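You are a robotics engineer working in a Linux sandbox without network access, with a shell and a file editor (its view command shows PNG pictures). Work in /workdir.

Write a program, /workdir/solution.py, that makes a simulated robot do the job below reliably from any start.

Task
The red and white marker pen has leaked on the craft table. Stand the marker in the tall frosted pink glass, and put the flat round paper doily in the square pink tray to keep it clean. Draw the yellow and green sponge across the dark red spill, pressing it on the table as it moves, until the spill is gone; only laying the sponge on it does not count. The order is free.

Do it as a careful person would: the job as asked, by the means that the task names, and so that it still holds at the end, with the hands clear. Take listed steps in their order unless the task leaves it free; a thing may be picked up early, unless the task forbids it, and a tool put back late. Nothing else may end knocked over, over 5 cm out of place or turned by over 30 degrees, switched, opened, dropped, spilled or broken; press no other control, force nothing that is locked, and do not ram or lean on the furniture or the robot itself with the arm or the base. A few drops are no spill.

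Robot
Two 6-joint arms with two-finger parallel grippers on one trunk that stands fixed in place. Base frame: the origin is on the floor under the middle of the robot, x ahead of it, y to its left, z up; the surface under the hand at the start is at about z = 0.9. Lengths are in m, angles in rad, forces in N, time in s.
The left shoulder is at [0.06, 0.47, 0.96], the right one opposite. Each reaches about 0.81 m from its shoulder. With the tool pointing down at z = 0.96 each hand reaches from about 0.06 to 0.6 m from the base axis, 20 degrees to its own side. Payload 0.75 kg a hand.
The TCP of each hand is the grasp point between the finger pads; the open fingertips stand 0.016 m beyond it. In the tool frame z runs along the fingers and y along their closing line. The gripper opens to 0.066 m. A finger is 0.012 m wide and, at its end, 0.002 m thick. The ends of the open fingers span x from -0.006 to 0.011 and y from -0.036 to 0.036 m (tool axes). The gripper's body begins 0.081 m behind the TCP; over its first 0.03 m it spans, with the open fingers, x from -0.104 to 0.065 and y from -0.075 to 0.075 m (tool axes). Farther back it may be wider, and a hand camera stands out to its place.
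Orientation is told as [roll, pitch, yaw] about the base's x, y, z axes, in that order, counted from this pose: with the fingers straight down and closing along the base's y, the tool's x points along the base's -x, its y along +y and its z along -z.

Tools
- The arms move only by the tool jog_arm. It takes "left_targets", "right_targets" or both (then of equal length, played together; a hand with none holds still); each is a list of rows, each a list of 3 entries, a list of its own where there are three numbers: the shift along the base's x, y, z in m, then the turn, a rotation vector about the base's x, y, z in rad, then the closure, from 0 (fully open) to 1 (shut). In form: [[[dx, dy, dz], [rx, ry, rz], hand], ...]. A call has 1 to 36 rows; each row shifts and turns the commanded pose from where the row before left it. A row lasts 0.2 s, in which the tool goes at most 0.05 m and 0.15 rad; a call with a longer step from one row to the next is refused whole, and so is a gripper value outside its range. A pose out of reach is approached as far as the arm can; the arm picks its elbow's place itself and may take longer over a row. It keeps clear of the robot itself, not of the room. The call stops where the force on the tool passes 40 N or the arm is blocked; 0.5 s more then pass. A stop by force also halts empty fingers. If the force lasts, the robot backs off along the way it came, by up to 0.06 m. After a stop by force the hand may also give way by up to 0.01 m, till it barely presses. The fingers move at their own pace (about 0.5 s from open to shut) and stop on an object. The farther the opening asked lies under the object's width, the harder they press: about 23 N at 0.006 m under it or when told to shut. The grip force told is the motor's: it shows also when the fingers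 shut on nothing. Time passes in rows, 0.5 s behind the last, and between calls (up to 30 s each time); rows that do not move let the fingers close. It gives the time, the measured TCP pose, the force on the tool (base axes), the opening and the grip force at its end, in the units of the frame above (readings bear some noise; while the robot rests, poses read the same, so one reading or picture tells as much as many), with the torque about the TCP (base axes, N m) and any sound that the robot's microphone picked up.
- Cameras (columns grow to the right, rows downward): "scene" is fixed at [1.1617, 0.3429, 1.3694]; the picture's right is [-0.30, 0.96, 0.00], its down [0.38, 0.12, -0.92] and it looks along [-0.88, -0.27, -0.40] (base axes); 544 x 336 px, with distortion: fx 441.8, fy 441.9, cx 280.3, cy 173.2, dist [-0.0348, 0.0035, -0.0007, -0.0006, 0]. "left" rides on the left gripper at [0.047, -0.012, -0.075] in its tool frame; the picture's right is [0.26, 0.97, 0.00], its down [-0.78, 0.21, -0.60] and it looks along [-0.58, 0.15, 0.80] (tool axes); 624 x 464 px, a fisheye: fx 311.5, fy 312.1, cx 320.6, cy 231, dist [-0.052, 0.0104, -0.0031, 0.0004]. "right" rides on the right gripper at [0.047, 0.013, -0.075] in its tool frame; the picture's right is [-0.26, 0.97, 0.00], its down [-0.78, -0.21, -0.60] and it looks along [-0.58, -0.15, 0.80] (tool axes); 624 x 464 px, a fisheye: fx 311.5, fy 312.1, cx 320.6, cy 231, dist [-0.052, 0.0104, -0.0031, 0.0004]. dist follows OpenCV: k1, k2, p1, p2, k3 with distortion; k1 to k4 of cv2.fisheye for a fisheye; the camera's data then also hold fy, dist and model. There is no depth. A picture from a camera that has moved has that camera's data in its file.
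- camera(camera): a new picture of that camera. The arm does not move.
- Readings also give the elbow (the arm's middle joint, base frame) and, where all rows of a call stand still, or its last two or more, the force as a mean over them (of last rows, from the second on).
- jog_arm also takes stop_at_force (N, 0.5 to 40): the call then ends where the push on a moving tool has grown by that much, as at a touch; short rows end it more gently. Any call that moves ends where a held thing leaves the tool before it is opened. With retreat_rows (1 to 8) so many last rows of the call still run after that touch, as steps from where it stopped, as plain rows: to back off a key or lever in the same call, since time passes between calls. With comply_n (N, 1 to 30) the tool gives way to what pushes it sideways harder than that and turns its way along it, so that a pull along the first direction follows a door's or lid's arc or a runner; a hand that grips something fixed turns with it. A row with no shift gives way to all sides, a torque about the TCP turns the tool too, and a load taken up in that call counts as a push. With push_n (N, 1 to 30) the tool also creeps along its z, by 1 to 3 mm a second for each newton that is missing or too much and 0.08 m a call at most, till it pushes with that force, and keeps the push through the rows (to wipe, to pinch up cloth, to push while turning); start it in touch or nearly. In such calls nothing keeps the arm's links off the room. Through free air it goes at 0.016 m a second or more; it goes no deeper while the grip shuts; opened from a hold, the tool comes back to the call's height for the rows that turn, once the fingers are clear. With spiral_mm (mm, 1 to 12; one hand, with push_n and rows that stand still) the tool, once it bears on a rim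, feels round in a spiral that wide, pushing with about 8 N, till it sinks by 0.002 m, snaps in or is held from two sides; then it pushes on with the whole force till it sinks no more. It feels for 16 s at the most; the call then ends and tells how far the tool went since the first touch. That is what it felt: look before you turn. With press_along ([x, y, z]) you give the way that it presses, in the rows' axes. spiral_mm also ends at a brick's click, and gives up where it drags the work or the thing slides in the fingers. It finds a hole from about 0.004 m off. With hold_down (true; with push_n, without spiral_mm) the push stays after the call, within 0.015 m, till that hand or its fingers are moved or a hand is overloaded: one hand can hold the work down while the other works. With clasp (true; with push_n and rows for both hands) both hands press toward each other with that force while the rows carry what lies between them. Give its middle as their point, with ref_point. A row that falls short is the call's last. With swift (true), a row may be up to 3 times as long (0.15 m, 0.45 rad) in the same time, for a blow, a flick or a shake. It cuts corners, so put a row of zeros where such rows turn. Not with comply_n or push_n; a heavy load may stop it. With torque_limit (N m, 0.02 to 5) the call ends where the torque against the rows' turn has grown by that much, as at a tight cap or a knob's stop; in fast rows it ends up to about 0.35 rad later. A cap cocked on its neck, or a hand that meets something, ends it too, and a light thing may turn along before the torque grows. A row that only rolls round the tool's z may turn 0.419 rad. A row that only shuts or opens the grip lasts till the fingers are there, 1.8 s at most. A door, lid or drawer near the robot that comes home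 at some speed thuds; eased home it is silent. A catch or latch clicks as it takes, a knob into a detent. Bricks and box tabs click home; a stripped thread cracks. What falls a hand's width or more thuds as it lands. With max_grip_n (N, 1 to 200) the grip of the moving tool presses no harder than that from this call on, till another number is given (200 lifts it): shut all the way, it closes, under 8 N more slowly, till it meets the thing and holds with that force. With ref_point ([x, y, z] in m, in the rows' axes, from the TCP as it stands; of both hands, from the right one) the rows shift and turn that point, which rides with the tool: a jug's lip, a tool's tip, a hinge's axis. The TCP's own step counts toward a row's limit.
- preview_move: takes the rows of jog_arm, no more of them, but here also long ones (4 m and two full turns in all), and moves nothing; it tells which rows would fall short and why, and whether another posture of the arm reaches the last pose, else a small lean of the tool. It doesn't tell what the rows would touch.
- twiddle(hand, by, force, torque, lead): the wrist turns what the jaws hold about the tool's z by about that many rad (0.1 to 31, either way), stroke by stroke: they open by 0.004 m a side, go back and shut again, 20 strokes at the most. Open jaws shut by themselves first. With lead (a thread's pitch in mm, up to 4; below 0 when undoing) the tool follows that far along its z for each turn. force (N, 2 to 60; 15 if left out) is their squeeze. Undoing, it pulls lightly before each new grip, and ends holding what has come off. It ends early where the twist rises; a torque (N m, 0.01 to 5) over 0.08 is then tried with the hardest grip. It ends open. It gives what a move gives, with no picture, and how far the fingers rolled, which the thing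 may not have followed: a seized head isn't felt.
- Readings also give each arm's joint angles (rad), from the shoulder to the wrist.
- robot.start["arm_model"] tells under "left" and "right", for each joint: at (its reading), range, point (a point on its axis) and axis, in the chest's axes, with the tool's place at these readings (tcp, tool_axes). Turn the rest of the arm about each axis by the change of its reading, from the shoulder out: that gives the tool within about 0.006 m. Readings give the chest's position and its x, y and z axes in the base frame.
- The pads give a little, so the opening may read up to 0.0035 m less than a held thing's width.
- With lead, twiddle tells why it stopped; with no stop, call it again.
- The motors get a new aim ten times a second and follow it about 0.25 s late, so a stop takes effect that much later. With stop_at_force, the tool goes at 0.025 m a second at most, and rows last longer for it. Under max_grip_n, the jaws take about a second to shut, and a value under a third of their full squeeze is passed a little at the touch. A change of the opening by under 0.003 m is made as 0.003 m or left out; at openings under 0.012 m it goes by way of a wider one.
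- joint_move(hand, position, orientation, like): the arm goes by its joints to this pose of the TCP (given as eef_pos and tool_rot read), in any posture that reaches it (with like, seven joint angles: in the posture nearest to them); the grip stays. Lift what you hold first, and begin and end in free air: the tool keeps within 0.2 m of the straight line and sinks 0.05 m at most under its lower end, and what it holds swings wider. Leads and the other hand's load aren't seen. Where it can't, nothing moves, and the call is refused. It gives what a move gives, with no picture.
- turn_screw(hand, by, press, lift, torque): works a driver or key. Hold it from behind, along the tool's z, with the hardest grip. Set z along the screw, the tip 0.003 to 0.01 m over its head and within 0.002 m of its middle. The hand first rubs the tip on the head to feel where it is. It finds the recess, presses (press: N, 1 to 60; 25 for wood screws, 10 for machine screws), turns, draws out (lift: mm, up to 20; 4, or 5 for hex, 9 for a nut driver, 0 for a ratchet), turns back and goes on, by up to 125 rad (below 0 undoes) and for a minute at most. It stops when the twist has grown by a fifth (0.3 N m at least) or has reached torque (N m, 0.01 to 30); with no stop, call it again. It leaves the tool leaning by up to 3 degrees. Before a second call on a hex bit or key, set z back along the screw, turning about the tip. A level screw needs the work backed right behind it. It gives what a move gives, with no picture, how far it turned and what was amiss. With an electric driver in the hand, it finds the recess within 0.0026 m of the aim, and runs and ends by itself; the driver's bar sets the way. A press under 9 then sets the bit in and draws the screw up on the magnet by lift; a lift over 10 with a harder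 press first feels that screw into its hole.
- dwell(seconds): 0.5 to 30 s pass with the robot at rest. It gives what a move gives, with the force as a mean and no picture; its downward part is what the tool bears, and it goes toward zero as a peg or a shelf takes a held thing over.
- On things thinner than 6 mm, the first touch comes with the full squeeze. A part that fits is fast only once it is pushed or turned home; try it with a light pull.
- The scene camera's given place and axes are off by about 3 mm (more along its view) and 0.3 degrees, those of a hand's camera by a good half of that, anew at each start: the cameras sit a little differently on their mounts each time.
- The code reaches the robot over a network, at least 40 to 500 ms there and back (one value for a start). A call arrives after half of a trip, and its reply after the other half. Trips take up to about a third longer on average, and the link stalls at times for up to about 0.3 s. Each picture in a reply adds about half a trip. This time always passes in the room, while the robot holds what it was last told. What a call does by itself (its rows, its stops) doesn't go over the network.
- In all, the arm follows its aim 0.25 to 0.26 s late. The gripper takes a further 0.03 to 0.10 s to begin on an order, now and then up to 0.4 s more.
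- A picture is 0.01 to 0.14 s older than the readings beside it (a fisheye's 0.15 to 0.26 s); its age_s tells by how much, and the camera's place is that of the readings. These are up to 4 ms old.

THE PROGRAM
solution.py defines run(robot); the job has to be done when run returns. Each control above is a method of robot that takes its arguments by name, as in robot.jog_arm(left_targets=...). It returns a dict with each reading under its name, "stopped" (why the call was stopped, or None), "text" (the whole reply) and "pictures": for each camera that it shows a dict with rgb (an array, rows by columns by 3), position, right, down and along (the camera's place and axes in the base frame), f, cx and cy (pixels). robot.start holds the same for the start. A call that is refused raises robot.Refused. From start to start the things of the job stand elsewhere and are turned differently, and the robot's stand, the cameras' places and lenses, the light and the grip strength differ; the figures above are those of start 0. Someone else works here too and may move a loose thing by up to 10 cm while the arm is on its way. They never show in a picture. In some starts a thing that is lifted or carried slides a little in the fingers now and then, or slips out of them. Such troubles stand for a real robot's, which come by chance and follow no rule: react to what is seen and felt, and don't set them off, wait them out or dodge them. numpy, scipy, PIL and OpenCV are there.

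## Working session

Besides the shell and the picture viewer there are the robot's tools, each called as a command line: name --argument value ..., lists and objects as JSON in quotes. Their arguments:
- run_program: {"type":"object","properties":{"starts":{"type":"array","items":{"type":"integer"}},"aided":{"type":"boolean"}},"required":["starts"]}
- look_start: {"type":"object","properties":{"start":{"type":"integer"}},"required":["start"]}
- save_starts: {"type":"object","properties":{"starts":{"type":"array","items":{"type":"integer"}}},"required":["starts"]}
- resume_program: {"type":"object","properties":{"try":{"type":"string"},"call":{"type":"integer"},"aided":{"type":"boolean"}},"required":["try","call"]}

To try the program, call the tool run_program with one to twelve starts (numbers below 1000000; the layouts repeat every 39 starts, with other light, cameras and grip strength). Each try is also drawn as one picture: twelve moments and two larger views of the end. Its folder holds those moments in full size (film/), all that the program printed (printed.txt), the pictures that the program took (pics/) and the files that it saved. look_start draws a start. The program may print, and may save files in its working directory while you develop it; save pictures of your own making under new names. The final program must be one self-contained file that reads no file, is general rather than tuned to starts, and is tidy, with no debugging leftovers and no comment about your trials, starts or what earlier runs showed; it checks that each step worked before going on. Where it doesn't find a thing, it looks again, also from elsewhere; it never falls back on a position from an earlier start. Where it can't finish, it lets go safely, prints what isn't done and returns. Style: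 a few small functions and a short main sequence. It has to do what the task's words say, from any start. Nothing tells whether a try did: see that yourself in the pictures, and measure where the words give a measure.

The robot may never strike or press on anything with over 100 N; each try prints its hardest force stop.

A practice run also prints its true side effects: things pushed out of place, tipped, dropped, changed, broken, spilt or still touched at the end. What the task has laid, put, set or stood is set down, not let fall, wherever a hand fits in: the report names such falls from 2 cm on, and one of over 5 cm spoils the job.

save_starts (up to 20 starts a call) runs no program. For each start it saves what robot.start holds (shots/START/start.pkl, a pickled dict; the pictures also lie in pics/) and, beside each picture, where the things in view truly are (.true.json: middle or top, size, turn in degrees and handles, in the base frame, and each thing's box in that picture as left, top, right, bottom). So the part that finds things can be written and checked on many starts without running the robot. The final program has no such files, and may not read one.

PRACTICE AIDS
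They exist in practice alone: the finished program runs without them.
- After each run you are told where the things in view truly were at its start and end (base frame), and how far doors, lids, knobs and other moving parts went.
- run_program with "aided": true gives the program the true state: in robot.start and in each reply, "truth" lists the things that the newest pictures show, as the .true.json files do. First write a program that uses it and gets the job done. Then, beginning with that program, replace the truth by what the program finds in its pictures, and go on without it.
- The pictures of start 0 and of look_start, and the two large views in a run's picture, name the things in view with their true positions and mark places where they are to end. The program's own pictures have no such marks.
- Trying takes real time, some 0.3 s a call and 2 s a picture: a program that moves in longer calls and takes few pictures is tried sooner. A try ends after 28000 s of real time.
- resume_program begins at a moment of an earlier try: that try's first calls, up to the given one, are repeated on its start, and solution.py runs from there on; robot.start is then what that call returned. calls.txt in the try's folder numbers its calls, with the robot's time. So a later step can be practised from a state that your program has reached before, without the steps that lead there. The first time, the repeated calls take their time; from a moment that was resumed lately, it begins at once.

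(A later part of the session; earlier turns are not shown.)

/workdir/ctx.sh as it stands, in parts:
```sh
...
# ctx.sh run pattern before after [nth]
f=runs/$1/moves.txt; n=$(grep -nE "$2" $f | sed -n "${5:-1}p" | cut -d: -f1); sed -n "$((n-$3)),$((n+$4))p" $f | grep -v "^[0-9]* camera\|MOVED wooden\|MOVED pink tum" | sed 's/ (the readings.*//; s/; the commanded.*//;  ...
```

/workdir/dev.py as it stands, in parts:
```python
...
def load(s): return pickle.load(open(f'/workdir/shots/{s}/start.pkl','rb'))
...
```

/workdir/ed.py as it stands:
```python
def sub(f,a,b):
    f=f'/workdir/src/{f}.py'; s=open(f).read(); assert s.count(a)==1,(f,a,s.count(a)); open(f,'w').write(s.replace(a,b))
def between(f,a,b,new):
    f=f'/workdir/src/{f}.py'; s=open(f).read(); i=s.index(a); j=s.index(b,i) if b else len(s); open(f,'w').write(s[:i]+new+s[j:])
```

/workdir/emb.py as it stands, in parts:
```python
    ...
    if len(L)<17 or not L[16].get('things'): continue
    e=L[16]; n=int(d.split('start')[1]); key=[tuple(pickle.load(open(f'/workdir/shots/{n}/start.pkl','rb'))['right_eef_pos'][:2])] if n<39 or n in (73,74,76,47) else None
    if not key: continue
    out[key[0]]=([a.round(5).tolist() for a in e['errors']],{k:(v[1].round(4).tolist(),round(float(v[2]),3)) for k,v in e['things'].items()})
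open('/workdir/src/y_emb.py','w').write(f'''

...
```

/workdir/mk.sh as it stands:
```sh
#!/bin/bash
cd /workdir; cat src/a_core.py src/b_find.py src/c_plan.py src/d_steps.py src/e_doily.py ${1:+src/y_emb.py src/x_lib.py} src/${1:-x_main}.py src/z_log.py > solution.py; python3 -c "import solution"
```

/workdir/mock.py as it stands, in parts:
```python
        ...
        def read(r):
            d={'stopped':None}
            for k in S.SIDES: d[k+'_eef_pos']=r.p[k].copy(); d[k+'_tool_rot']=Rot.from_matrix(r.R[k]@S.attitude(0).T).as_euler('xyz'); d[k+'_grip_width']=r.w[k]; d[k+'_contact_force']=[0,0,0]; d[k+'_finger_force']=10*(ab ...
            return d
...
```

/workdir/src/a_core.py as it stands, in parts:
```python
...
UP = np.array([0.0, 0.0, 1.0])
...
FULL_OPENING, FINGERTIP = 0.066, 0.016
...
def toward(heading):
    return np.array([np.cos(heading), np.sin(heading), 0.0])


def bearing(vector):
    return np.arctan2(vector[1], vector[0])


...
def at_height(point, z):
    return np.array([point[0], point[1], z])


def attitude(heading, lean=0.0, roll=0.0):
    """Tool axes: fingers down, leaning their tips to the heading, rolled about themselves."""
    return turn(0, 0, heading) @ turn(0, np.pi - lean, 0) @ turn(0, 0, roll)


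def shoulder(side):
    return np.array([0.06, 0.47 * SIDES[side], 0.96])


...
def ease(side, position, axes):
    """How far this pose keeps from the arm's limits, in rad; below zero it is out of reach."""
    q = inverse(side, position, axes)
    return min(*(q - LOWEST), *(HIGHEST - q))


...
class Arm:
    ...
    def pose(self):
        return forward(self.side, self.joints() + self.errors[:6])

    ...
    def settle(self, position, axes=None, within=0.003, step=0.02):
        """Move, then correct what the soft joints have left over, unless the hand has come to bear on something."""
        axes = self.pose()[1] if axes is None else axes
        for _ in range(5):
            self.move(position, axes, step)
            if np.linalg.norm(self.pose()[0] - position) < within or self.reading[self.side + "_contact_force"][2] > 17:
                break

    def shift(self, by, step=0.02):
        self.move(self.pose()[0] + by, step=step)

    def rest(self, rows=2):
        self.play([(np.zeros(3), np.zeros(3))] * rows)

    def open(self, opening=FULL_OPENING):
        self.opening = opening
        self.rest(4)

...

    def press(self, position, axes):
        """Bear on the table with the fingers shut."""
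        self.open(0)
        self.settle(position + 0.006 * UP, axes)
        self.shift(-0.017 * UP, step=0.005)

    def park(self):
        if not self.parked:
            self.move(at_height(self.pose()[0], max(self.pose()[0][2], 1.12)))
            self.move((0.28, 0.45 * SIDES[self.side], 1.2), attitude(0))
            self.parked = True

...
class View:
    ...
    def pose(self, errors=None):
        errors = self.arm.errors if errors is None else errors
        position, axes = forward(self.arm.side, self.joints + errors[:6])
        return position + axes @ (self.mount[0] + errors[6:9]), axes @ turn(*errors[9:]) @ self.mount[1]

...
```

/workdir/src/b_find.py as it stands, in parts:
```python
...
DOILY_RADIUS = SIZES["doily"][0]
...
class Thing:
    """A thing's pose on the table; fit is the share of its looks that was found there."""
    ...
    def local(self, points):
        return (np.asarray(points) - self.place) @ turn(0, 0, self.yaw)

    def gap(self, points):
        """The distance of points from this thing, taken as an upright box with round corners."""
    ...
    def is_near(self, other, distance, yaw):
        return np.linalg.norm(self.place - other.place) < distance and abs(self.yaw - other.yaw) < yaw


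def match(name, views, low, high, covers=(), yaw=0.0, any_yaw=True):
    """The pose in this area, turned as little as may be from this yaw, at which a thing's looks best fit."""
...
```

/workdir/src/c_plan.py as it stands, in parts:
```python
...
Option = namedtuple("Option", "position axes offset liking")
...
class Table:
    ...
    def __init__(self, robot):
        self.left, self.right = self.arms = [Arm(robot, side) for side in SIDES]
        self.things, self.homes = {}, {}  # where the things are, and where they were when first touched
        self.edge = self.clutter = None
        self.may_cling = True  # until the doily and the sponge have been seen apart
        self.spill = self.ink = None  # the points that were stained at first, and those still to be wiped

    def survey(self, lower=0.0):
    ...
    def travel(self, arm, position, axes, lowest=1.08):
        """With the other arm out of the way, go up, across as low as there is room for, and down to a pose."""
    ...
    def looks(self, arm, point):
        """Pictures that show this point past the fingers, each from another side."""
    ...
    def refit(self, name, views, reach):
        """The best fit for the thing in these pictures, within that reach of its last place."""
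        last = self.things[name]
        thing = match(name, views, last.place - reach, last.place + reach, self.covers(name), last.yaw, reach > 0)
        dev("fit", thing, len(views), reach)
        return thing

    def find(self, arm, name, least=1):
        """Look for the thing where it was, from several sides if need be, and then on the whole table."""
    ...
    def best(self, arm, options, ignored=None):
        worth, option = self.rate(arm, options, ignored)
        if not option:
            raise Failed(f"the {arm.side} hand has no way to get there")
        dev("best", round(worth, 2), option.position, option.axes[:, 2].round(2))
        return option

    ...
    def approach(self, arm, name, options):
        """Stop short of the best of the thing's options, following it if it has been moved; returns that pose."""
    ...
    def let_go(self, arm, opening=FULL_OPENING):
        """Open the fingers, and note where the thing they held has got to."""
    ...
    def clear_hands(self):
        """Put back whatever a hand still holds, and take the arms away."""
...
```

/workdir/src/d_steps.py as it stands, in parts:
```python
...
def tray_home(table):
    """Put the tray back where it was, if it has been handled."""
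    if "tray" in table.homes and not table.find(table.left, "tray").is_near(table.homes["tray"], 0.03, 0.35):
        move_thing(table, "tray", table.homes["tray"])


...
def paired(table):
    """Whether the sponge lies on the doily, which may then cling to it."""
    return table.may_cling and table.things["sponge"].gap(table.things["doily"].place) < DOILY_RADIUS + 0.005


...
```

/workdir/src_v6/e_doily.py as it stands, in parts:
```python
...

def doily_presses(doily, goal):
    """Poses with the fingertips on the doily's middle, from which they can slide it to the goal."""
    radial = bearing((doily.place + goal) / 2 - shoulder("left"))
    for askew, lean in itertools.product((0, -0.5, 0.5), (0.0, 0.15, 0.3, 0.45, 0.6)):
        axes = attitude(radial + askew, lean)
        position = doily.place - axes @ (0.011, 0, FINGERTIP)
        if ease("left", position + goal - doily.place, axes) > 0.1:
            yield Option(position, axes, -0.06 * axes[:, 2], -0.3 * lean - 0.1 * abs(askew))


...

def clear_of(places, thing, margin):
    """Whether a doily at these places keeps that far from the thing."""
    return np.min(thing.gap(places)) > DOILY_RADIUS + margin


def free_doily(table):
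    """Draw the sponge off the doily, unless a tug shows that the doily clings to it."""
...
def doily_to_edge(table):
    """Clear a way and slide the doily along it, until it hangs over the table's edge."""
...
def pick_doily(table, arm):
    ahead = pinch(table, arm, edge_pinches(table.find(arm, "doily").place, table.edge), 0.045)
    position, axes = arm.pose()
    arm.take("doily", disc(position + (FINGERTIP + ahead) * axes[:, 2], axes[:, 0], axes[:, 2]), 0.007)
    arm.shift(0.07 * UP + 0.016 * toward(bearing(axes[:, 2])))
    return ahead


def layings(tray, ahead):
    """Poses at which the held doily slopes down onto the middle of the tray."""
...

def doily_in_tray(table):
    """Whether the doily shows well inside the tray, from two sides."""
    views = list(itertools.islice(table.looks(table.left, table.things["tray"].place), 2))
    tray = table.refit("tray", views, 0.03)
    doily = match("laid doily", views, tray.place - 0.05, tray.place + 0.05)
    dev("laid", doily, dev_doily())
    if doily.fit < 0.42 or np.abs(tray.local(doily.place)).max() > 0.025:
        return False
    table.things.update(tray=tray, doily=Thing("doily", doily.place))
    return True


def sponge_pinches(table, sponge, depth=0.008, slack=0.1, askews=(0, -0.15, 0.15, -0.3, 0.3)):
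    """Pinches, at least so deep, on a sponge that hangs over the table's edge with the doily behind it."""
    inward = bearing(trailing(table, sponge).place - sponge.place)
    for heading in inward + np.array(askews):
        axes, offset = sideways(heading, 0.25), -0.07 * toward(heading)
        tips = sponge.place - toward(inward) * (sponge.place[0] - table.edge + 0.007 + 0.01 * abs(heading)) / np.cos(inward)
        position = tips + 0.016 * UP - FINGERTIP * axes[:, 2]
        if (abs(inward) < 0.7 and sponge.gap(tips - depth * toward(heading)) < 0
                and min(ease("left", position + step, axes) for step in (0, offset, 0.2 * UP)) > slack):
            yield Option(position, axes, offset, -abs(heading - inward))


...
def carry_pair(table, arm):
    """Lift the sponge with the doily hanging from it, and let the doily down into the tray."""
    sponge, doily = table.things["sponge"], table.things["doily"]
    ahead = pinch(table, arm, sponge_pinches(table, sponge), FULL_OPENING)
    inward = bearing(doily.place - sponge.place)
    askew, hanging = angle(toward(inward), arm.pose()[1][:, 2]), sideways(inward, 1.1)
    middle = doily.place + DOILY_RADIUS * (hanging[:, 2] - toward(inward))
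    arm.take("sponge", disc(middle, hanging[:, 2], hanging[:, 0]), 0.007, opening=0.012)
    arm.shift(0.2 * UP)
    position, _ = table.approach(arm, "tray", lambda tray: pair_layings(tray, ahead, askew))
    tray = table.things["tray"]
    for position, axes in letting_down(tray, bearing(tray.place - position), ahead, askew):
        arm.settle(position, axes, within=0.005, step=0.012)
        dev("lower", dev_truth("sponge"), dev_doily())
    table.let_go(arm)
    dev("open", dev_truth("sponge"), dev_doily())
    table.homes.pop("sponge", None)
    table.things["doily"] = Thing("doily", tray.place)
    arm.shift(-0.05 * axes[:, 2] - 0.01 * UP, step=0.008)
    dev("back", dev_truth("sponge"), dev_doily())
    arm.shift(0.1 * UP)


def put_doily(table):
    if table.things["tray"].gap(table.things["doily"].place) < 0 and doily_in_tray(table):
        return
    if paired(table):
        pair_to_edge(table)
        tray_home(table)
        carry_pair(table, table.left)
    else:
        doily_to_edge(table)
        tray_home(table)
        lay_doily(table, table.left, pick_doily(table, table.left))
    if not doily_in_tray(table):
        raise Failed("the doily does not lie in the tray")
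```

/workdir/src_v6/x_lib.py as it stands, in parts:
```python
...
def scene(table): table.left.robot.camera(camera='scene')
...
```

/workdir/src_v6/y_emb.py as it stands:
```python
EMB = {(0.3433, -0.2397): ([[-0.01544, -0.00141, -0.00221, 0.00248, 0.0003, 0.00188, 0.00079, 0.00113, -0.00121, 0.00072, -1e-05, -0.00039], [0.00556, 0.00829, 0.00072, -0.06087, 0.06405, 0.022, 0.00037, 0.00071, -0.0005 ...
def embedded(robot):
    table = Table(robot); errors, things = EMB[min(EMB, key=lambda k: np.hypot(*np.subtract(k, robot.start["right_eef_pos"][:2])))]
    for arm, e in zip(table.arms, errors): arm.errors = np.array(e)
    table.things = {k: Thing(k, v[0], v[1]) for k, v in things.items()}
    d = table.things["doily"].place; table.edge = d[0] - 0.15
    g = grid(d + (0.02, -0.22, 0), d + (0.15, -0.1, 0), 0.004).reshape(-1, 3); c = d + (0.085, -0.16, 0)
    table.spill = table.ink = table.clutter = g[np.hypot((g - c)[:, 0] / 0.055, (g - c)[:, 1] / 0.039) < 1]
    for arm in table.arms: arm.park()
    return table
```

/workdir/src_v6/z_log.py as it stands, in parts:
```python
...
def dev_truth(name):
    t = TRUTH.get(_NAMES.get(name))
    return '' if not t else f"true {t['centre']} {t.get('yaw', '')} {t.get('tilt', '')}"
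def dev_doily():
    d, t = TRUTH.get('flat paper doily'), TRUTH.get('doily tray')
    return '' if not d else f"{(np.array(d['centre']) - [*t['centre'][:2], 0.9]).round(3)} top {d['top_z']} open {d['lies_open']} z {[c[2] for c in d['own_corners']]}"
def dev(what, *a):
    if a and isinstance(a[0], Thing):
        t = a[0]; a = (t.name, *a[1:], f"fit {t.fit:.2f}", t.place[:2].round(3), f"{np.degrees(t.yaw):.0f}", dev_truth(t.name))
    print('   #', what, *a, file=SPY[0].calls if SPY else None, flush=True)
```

```bash
cd /workdir; python3 - <<'E'
from ed import *
between('e_doily','def doily_presses','def clear_of','''def doily_presses(spot, by):
    """Poses with the fingertips on this spot of the doily, from which they can slide it by that much."""
    radial = bearing(spot + by / 2 - shoulder("left"))
    for askew, lean in itertools.product((0, -0.5, 0.5), (0.0, 0.15, 0.3, 0.45, 0.6)):
        axes = attitude(radial + askew, lean)
        position = spot - axes @ (0.011, 0, FINGERTIP)
        if ease("left", position + by, axes) > 0.1:
            yield Option(position, axes, -0.06 * axes[:, 2], -0.3 * lean - 0.1 * abs(askew))


def slide(arm, position, axes, by):
    """Bear on what lies under this pose with the fingers shut, and slide it along."""
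    arm.open(0)
    arm.settle(position + 0.006 * UP, axes)
    arm.shift(-0.017 * UP, step=0.005)
    for _ in range(2):
        arm.shift(at_height(position + by - arm.pose()[0], 0), step=0.012)
    arm.shift(0.07 * UP)
    arm.open()


def slide_doily(table, goal):
    planned = table.things["doily"]
    position, axes = table.approach(table.left, "doily", lambda doily: doily_presses(doily.place, goal - doily.place))
    if table.things["doily"].is_near(planned, 0.02, 1):
        slide(table.left, position, axes, goal - table.things["doily"].place)
        table.things["doily"] = Thing("doily", goal)


''')
between('a_core','    def press(self','    def park','')
between('e_doily','def doily_in_tray','def sponge_pinches','''def doily_near_tray(table):
    """Whether the doily shows in or beside the tray from some side; from others it may glare."""
    for view in table.looks(table.left, table.things["tray"].place):
        tray = table.refit("tray", [view], 0.05)
        doily = match("laid doily", [view], tray.place - 0.18, tray.place + 0.18)
        dev("laid", doily, dev_doily())
        if doily.fit > 0.28:
            table.things.update(tray=tray, doily=Thing("doily", doily.place))
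            return True
    return False


def doily_in_tray(table):
    """Whether the doily has come down inside the tray. If it lies across a wall, it is slid in, or else off."""
    for _ in range(4):
        if not doily_near_tray(table):
            break
        tray, doily = table.things["tray"], table.things["doily"]
        if np.abs(tray.local(doily.place)).max() < 0.025:
            return True
        if clear_of(doily.place, tray, 0) or paired(table):
            break
        inward = toward(bearing(tray.place - doily.place))
        if tray.gap(doily.place) < 0:
            spot, by = doily.place + 0.055 * inward + 0.004 * UP, tray.place - doily.place
        else:
            spot, by = doily.place - 0.04 * inward, (tray.gap(doily.place) - DOILY_RADIUS - 0.03) * inward
        position, axes, offset, _ = table.best(table.left, doily_presses(spot, by), "tray")
        table.travel(table.left, position + offset, axes)
        slide(table.left, position, axes, by)
    return False


''')
sub('e_doily','''    if table.things["tray"].gap(table.things["doily"].place) < 0 and doily_in_tray(table):
        return
''','''    if table.doily_lifted and doily_in_tray(table):
        return
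''')
sub('e_doily','''    arm.shift(0.07 * UP + 0.016 * toward(bearing(axes[:, 2])))
''','''    table.doily_lifted = True
    arm.shift(0.07 * UP + 0.016 * toward(bearing(axes[:, 2])))
''')
sub('e_doily','''    arm.shift(0.2 * UP)
''','''    table.doily_lifted = True
    arm.shift(0.2 * UP)
''')
sub('c_plan','''        self.may_cling = True  # until the doily and the sponge have been seen apart
''','''        self.may_cling = True  # until the doily and the sponge have been seen apart
        self.doily_lifted = False  # from then on it may lie on the tray rather than under it
''')
E
cat > src/x_e16.py <<'E'

def run(robot):
    table = embedded(robot); arm = table.left
    table.things["marker"] = Thing("standing marker", table.things["glass"].place)
    table.find(table.right, "sponge"); free_doily(table)
    doily_to_edge(table); tray_home(table); ahead = pick_doily(table, arm)
    key = sorted(EMB).index(min(EMB, key=lambda k: np.hypot(*np.subtract(k, robot.start["right_eef_pos"][:2]))))
    short = OFF[key]; tray = table.things["tray"]
    spot = Thing("tray", tray.place + short * toward(bearing(table.things["doily"].place - tray.place)))
    position, axes, offset, _ = table.best(arm, layings(spot, ahead), "tray")
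    table.travel(arm, position + 0.1 * UP, axes); table.let_go(arm, 0.03); arm.rest(5)
    table.clear_hands(); scene(table); print('short', short, 'fell', dev_doily(), 'tray', dev_truth('tray'))
    for _ in range(2):
        try: put_doily(table); break
        except Failed as e: print(e); table.clear_hands()
    table.clear_hands(); scene(table); print('end', dev_doily(), 'tray', dev_truth('tray'))
E
python3 - <<'E'
import pickle,numpy as np
exec(open('/workdir/src/y_emb.py').read().split('def embedded')[0])
off={}
for n,o in ((0,0.02),(5,0.05),(7,0.08),(22,0.11)):
    k=pickle.load(open(f'/workdir/shots/{n}/start.pkl','rb'))['right_eef_pos'][:2]; off[sorted(EMB).index(min(EMB,key=lambda e:np.hypot(*np.subtract(e,k))))]=o
open('/workdir/src/x_e16.py','a').write(f'OFF = {off}\n')
E
./mk.sh x_e16
```

```text
(no output)
```

run_program --starts '[0,5,7,22]' --aided true

```text
start 0: the program ran to its end; ended at 204 s after 138 calls; force stops 0; side effects: none; picture: runs/047_start0/film.png
truly, at the start (base frame, m): marker pen middle [0.539, -0.223, 0.909], turned -1.0 degrees; pink tumbler top [0.32, -0.364, 0.909], turned -69.0 degrees; flat paper doily middle [0.43, 0.049, 0.9], its own corners [[0.479, 0.118, 0.9], [0.36, 0.098, 0.9], [0.38, -0.02, 0.9], [0.499, 0.0, 0.9]], 100% lying open; doily tray middle [0.484, 0.179, 0.911], turned 76.0 degrees; sponge middle [0.337, -0.153, 0.916]; frosted glass middle [0.32, -0.364, 0.958], turned -69.0 degrees; hanging ribbon middle [0.632, -0.457, 0.921], its own corners [[0.531, -0.392, 0.9], [0.554, -0.362, 0.9], [0.582, -0.497, 0.9], [0.546, -0.488, 0.9]], 54% lying open
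truly, at the end (base frame, m): marker pen middle [0.539, -0.223, 0.909], turned -1.0 degrees; pink tumbler top [0.32, -0.364, 0.909], turned -69.0 degrees; flat paper doily middle [0.486, 0.16, 0.907], its own corners [[0.508, 0.242, 0.904], [0.404, 0.182, 0.905], [0.465, 0.08, 0.923], [0.568, 0.138, 0.906]], 100% lying open; doily tray middle [0.482, 0.177, 0.911], turned 77.0 degrees; sponge middle [0.337, -0.153, 0.916]; frosted glass middle [0.32, -0.364, 0.958], turned -69.0 degrees; hanging ribbon middle [0.632, -0.457, 0.921], its own corners [[0.531, -0.392, 0.9], [0.554, -0.362, 0.9], [0.582, -0.497, 0.9], [0.546, -0.488, 0.9]], 54% lying open
short 0.02 fell [ 0.004 -0.017  0.007] top 0.923 open 1.0 z [0.904, 0.905, 0.923, 0.906] tray true [0.482, 0.177, 0.911] 77.0 0
end [ 0.004 -0.017  0.007] top 0.923 open 1.0 z [0.904, 0.905, 0.923, 0.906] tray true [0.482, 0.177, 0.911] 77.0 0

start 5: the program ran to its end; ended at 296 s after 201 calls; force stops 0; side effects: none; picture: runs/047_start5/film.png
truly, at the start (base frame, m): marker pen middle [0.301, -0.206, 0.909], turned -174.0 degrees; pink tumbler top [0.318, -0.414, 0.909], turned -146.0 degrees; flat paper doily middle [0.38, 0.049, 0.9], its own corners [[0.429, 0.118, 0.9], [0.31, 0.098, 0.9], [0.331, -0.02, 0.9], [0.449, 0.0, 0.9]], 100% lying open; doily tray middle [0.391, 0.171, 0.911], turned 81.0 degrees; sponge middle [0.293, -0.051, 0.916]; frosted glass middle [0.318, -0.414, 0.958], turned -146.0 degrees; hanging ribbon middle [0.582, -0.457, 0.921], its own corners [[0.48, -0.392, 0.9], [0.504, -0.362, 0.9], [0.532, -0.497, 0.9], [0.495, -0.488, 0.9]], 54% lying open
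truly, at the end (base frame, m): marker pen middle [0.306, -0.242, 0.908], turned -171.0 degrees; pink tumbler top [0.318, -0.414, 0.909], turned -146.0 degrees; flat paper doily middle [0.388, 0.18, 0.905], its own corners [[0.444, 0.244, 0.904], [0.324, 0.235, 0.91], [0.332, 0.116, 0.906], [0.452, 0.124, 0.904]], 100% lying open; doily tray middle [0.392, 0.171, 0.911], turned 80.0 degrees; sponge middle [0.309, -0.173, 0.916]; frosted glass middle [0.318, -0.414, 0.958], turned -146.0 degrees; hanging ribbon middle [0.582, -0.457, 0.921], its own corners [[0.48, -0.392, 0.9], [0.504, -0.362, 0.9], [0.532, -0.497, 0.9], [0.495, -0.488, 0.9]], 54% lying open
short 0.05 fell [-0.019 -0.045  0.014] top 0.93 open 1.0 z [0.904, 0.91, 0.928, 0.92] tray true [0.392, 0.171, 0.911] 80.0 0
end [-0.004  0.009  0.005] top 0.917 open 1.0 z [0.904, 0.91, 0.906, 0.904] tray true [0.392, 0.171, 0.911] 80.0 0

start 7: the program ran to its end; ended at 125 s after 81 calls; force stops 0; side effects: none; picture: runs/047_start7/film.png
truly, at the start (base frame, m): marker pen middle [0.504, -0.275, 0.909], turned 93.0 degrees; pink tumbler top [0.36, -0.433, 0.909], turned 105.0 degrees; flat paper doily middle [0.38, 0.05, 0.9], its own corners [[0.429, 0.119, 0.9], [0.31, 0.099, 0.9], [0.331, -0.02, 0.9], [0.45, 0.001, 0.9]], 100% lying open; doily tray middle [0.438, 0.305, 0.911], turned -45.0 degrees; sponge middle [0.348, -0.174, 0.916]; frosted glass middle [0.36, -0.433, 0.958], turned 105.0 degrees; hanging ribbon middle [0.582, -0.457, 0.921], its own corners [[0.48, -0.392, 0.9], [0.504, -0.362, 0.9], [0.532, -0.497, 0.9], [0.495, -0.488, 0.9]], 54% lying open
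truly, at the end (base frame, m): marker pen middle [0.504, -0.275, 0.909], turned 93.0 degrees; pink tumbler top [0.36, -0.433, 0.909], turned 105.0 degrees; flat paper doily middle [0.432, 0.313, 0.905], its own corners [[0.459, 0.394, 0.904], [0.351, 0.34, 0.908], [0.405, 0.233, 0.906], [0.512, 0.286, 0.904]], 100% lying open; doily tray middle [0.438, 0.305, 0.911], turned -45.0 degrees; sponge middle [0.348, -0.174, 0.916]; frosted glass middle [0.36, -0.433, 0.958], turned 105.0 degrees; hanging ribbon middle [0.582, -0.457, 0.921], its own corners [[0.48, -0.392, 0.9], [0.504, -0.362, 0.9], [0.532, -0.497, 0.9], [0.495, -0.488, 0.9]], 54% lying open
short 0.08 fell [-0.052 -0.071  0.019] top 0.929 open 1.0 z [0.905, 0.925, 0.929, 0.912] tray true [0.438, 0.305, 0.911] -45.0 0
end [-0.006  0.008  0.005] top 0.908 open 1.0 z [0.904, 0.908, 0.906, 0.904] tray true [0.438, 0.305, 0.911] -45.0 0

start 22: the program ran to its end; ended at 119 s after 79 calls; force stops 0; side effects: none; picture: runs/047_start22/film.png
truly, at the start (base frame, m): marker pen middle [0.5, -0.227, 0.909], turned 42.0 degrees; pink tumbler top [0.39, -0.337, 0.909], turned -123.0 degrees; flat paper doily middle [0.43, 0.05, 0.9], its own corners [[0.479, 0.119, 0.9], [0.36, 0.099, 0.9], [0.381, -0.02, 0.9], [0.5, 0.001, 0.9]], 100% lying open; doily tray middle [0.395, 0.335, 0.911], turned -8.0 degrees; sponge middle [0.303, -0.229, 0.916]; frosted glass middle [0.39, -0.337, 0.958], turned -123.0 degrees
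truly, at the end (base frame, m): marker pen middle [0.5, -0.227, 0.909], turned 42.0 degrees; pink tumbler top [0.39, -0.337, 0.909], turned -123.0 degrees; flat paper doily middle [0.394, 0.341, 0.904], its own corners [[0.398, 0.426, 0.904], [0.309, 0.346, 0.905], [0.389, 0.256, 0.904], [0.479, 0.336, 0.904]], 100% lying open; doily tray middle [0.395, 0.335, 0.911], turned -8.0 degrees; sponge middle [0.303, -0.229, 0.916]; frosted glass middle [0.39, -0.337, 0.958], turned -123.0 degrees; hanging ribbon middle [0.632, -0.457, 0.921], its own corners [[0.53, -0.392, 0.9], [0.554, -0.362, 0.9], [0.582, -0.497, 0.9], [0.545, -0.488, 0.9]], 54% lying open
short 0.11 fell [-0.016 -0.076  0.018] top 0.93 open 1.0 z [0.904, 0.921, 0.93, 0.917] tray true [0.395, 0.335, 0.911] -8.0 0
end [-0.001  0.006  0.004] top 0.908 open 1.0 z [0.904, 0.905, 0.904, 0.904] tray true [0.395, 0.335, 0.911] -8.0 0
```

```bash
cd /workdir; python3 - <<'E'
from ed import *
sub('e_doily','''    for _ in range(4):
        if not doily_near_tray(table):
            break
        tray, doily = table.things["tray"], table.things["doily"]
        if np.abs(tray.local(doily.place)).max() < 0.025:
            return True
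''','''    for tolerance in (0.025,) if paired(table) else (0.012, 0.014, 0.025, 0.025):
        if not doily_near_tray(table):
            break
        tray, doily = table.things["tray"], table.things["doily"]
        if np.abs(tray.local(doily.place)).max() < tolerance:
            return True
''')
import pickle,numpy as np,re
exec(open('/workdir/src/y_emb.py').read().split('def embedded')[0])
off={}
for n,o in ((0,0.02),(7,0.135),(22,0.17)):
    k=pickle.load(open(f'/workdir/shots/{n}/start.pkl','rb'))['right_eef_pos'][:2]; off[sorted(EMB).index(min(EMB,key=lambda e:np.hypot(*np.subtract(e,k))))]=o
s=open('/workdir/src/x_e16.py').read(); open('/workdir/src/x_e16.py','w').write(re.sub('OFF = .*',f'OFF = {off}',s))
E
./mk.sh x_e16; grep -h "# laid" runs/047*/moves.txt | cut -c20-140
```

```text
y [ 0.004 -0.017  0.007] top 0.923 open 1.0 z [0.904, 0.905, 0.923, 0.906] fit 0.55 [0.483 0.153] 0 
y [-0.016 -0.076  0.018] top 0.93 open 1.0 z [0.904, 0.921, 0.93, 0.917] fit 0.44 [0.378 0.259] 0 
y [-0.001  0.006  0.004] top 0.908 open 1.0 z [0.904, 0.905, 0.904, 0.904] fit 0.52 [0.395 0.343] 0 
y [-0.019 -0.045  0.014] top 0.93 open 1.0 z [0.904, 0.91, 0.928, 0.92] fit 0.54 [0.377 0.125] 0 
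y [-0.004  0.009  0.005] top 0.917 open 1.0 z [0.904, 0.91, 0.906, 0.904] fit 0.62 [0.392 0.181] 0 
y [-0.052 -0.071  0.019] top 0.929 open 1.0 z [0.905, 0.925, 0.929, 0.912] fit 0.43 [0.392 0.235] 0 
y [-0.006  0.008  0.005] top 0.908 open 1.0 z [0.904, 0.908, 0.906, 0.904] fit 0.54 [0.433 0.319] 0 
```

run_program --starts '[0,7,22]' --aided true

```text
start 0: the program crashed; ended at 120 s after 83 calls; force stops 0; side effects: doily tray was pushed out of place; picture: runs/048_start0/film.png
truly, at the start (base frame, m): marker pen middle [0.539, -0.223, 0.909], turned -1.0 degrees; pink tumbler top [0.32, -0.364, 0.909], turned -69.0 degrees; flat paper doily middle [0.43, 0.049, 0.9], its own corners [[0.479, 0.118, 0.9], [0.36, 0.098, 0.9], [0.38, -0.02, 0.9], [0.499, 0.0, 0.9]], 100% lying open; doily tray middle [0.484, 0.179, 0.911], turned 76.0 degrees; sponge middle [0.337, -0.153, 0.916]; frosted glass middle [0.32, -0.364, 0.958], turned -69.0 degrees; hanging ribbon middle [0.632, -0.457, 0.921], its own corners [[0.531, -0.392, 0.9], [0.554, -0.362, 0.9], [0.582, -0.497, 0.9], [0.546, -0.488, 0.9]], 54% lying open
truly, at the end (base frame, m): marker pen middle [0.539, -0.223, 0.909], turned -1.0 degrees; pink tumbler top [0.32, -0.364, 0.909], turned -69.0 degrees; flat paper doily middle [0.315, 0.018, 0.9], its own corners [[0.364, 0.087, 0.9], [0.245, 0.067, 0.9], [0.266, -0.051, 0.9], [0.384, -0.031, 0.9]], 100% lying open; doily tray middle [0.532, 0.287, 0.911], turned 77.0 degrees; sponge middle [0.337, -0.153, 0.916]; frosted glass middle [0.32, -0.364, 0.958], turned -69.0 degrees; pinched doily middle [0.762, 0.091, 0.917], its own corners [[0.734, 0.12, 0.951], [0.805, 0.122, 0.906], [0.815, 0.111, 0.913], [0.722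, 0.121, 0.942]], 31% lying open; bead dish middle [0.84, 0.39, 0.917], turned -180.0 degrees; hanging ribbon middle [0.632, -0.457, 0.921], its own corners [[0.531, -0.392, 0.9], [0.554, -0.362, 0.9], [0.582, -0.497, 0.9], [0.546, -0.488, 0.9]], 54% lying open
Traceback (most recent call last):
  File "solution.py", line 1371, in run
    def run(robot): _run(Spy(robot))
                    ~~~~^^^^^^^^^^^^
  File "solution.py", line 1316, in run
    doily_to_edge(table); tray_home(table); ahead = pick_doily(table, arm)
                          ~~~~~~~~~^^^^^^^
  File "solution.py", line 724, in tray_home
    move_thing(table, "tray", table.homes["tray"])
    ~~~~~~~~~~^^^^^^^^^^^^^^^^^^^^^^^^^^^^^^^^^^^^
  File "solution.py", line 715, in move_thing
    pick(table, arm, name, lambda thing: grips(arm, thing))
    ~~~~^^^^^^^^^^^^^^^^^^^^^^^^^^^^^^^^^^^^^^^^^^^^^^^^^^^
  File "solution.py", line 692, in pick
    arm.take(name, thing.place + height / 2 * UP + spine, min(half_width, 0.03))
    ~~~~~~~~^^^^^^^^^^^^^^^^^^^^^^^^^^^^^^^^^^^^^^^^^^^^^^^^^^^^^^^^^^^^^^^^^^^^
  File "solution.py", line 157, in take
    raise Failed(f"the fingers missed the {name}")
<run_path>.Failed: the fingers missed the tray

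start 7: the program ran to its end; ended at 211 s after 139 calls; force stops 0; side effects: none; picture: runs/048_start7/film.png
truly, at the start (base frame, m): marker pen middle [0.504, -0.275, 0.909], turned 93.0 degrees; pink tumbler top [0.36, -0.433, 0.909], turned 105.0 degrees; flat paper doily middle [0.38, 0.05, 0.9], its own corners [[0.429, 0.119, 0.9], [0.31, 0.099, 0.9], [0.331, -0.02, 0.9], [0.45, 0.001, 0.9]], 100% lying open; doily tray middle [0.438, 0.305, 0.911], turned -45.0 degrees; sponge middle [0.348, -0.174, 0.916]; frosted glass middle [0.36, -0.433, 0.958], turned 105.0 degrees; hanging ribbon middle [0.582, -0.457, 0.921], its own corners [[0.48, -0.392, 0.9], [0.504, -0.362, 0.9], [0.532, -0.497, 0.9], [0.495, -0.488, 0.9]], 54% lying open
truly, at the end (base frame, m): marker pen middle [0.504, -0.275, 0.909], turned 93.0 degrees; pink tumbler top [0.36, -0.433, 0.909], turned 105.0 degrees; flat paper doily middle [0.436, 0.302, 0.904], its own corners [[0.398, 0.378, 0.904], [0.36, 0.264, 0.904], [0.474, 0.226, 0.904], [0.512, 0.34, 0.904]], 100% lying open; doily tray middle [0.438, 0.305, 0.911], turned -45.0 degrees; sponge middle [0.348, -0.174, 0.916]; frosted glass middle [0.36, -0.433, 0.958], turned 105.0 degrees; hanging ribbon middle [0.582, -0.457, 0.921], its own corners [[0.48, -0.392, 0.9], [0.504, -0.362, 0.9], [0.532, -0.497, 0.9], [0.495, -0.488, 0.9]], 54% lying open
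short 0.135 fell [-0.074 -0.102  0.016] top 0.934 open 1.0 z [0.932, 0.905, 0.901, 0.927] tray true [0.438, 0.305, 0.911] -45.0 0
end [-0.002 -0.003  0.004] top 0.904 open 1.0 z [0.904, 0.904, 0.904, 0.904] tray true [0.438, 0.305, 0.911] -45.0 0

start 22: the program ran to its end; ended at 269 s after 184 calls; force stops 0; side effects: none; picture: runs/048_start22/film.png
truly, at the start (base frame, m): marker pen middle [0.5, -0.227, 0.909], turned 42.0 degrees; pink tumbler top [0.39, -0.337, 0.909], turned -123.0 degrees; flat paper doily middle [0.43, 0.05, 0.9], its own corners [[0.479, 0.119, 0.9], [0.36, 0.099, 0.9], [0.381, -0.02, 0.9], [0.5, 0.001, 0.9]], 100% lying open; doily tray middle [0.395, 0.335, 0.911], turned -8.0 degrees; sponge middle [0.303, -0.229, 0.916]; frosted glass middle [0.39, -0.337, 0.958], turned -123.0 degrees
truly, at the end (base frame, m): marker pen middle [0.5, -0.227, 0.909], turned 42.0 degrees; pink tumbler top [0.39, -0.337, 0.909], turned -123.0 degrees; flat paper doily middle [0.396, 0.332, 0.905], its own corners [[0.363, 0.41, 0.904], [0.317, 0.299, 0.906], [0.428, 0.253, 0.905], [0.474, 0.364, 0.904]], 100% lying open; doily tray middle [0.396, 0.334, 0.911], turned -8.0 degrees; sponge middle [0.303, -0.229, 0.916]; frosted glass middle [0.39, -0.337, 0.958], turned -123.0 degrees; hanging ribbon middle [0.632, -0.457, 0.921], its own corners [[0.53, -0.392, 0.9], [0.554, -0.362, 0.9], [0.582, -0.497, 0.9], [0.545, -0.488, 0.9]], 54% lying open
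short 0.17 fell [-0.049 -0.172  0.006] top 0.924 open 1.0 z [0.924, 0.903, 0.9, 0.902] tray true [0.395, 0.335, 0.911] -8.0 0
end [ 0.    -0.002  0.005] top 0.91 open 1.0 z [0.904, 0.906, 0.905, 0.904] tray true [0.396, 0.334, 0.911] -8.0 0
```

```bash
cd /workdir; tail -22 runs/048_start0/moves.txt | sed 's/ t=[0-9.]*//; s/  */ /g' | cut -c1-130
```

```text
67 l 1 [0.4798 0.2454 1.1047] [ 0.09 -0.05 -1. ] F [-20.9, 11.5, -15.4] w 0.0658 0.0 
68 l 2 [0.4801 0.2451 1.1042] [ 0.09 -0.05 -1. ] F [-20.3, 11.4, -13.8] w 0.0658 0.1 
69 camera left
 # fit tray 1 0.13 fit 0.68 [0.504 0.232] -13 true [0.505, 0.24, 0.911] 77.0 0
70 l 4 [0.4804 0.2446 1.104 ] [ 0.09 -0.05 -1. ] F [-17.8, 9.3, -10.6] w 0.0347 0.1 
 # best 1.29 [0.4876 0.1368 0.9265] [ 0.29 -0.07 -0.96]
71 l 5 [0.4764 0.1461 1.0753] [ 0.29 -0.07 -0.96] F [-2.0, 1.9, 2.9] w 0.0347 0.0 
72 l 4 [0.4867 0.1368 0.9968] [ 0.29 -0.07 -0.95] F [2.5, -3.0, 6.1] w 0.0347 0.0 
73 l 2 [0.4865 0.1367 0.9957] [ 0.29 -0.07 -0.95] F [2.8, -0.9, 6.2] w 0.0347 0.1 
74 camera left
 # fit tray 1 0 fit 0.48 [0.504 0.232] -14 true [0.505, 0.24, 0.911] 77.0 0
 # fit tray 1 0.05 fit 0.48 [0.504 0.232] -14 true [0.505, 0.24, 0.911] 77.0 0
 # MOVED doily tray [0.505, 0.24, 0.911] [0.532, 0.287, 0.911] 77.0 77.0
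75 l 3 [0.4865 0.1373 0.9535] [ 0.29 -0.07 -0.95] F [1.5, -3.1, 6.6] w 0.0347 0.1 
76 l 1 [0.486 0.138 0.9466] [ 0.28 -0.06 -0.96] F [-14.9, 12.5, -3.1] w 0.0347 0.1 
77 l 1 [0.4875 0.1364 0.9493] [ 0.28 -0.06 -0.96] F [-16.3, 14.1, -4.1] w 0.0347 0.2 
78 l 1 [0.4879 0.1363 0.9493] [ 0.28 -0.07 -0.96] F [-11.5, 8.2, -2.9] w 0.0347 0.1 
79 l 1 [0.49 0.1361 0.9499] [ 0.29 -0.07 -0.95] F [8.2, -6.7, 4.4] w 0.0347 0.1 
80 l 3 [0.4879 0.1381 0.931 ] [ 0.29 -0.07 -0.95] F [8.2, -5.1, 4.5] w 0.0347 0.0 
81 l 1 [0.4873 0.1373 0.9307] [ 0.29 -0.07 -0.95] F [-6.8, 6.7, 2.5] w 0.0347 0.1 
82 l 1 [0.4859 0.1375 0.9255] [ 0.29 -0.06 -0.96] F [-12.8, 10.6, -1.1] w 0.0347 0.1 
83 l 4 [0.4859 0.1373 0.9244] [ 0.28 -0.06 -0.96] F [-14.9, 13.8, -1.8] w 0.0 18.8 
```

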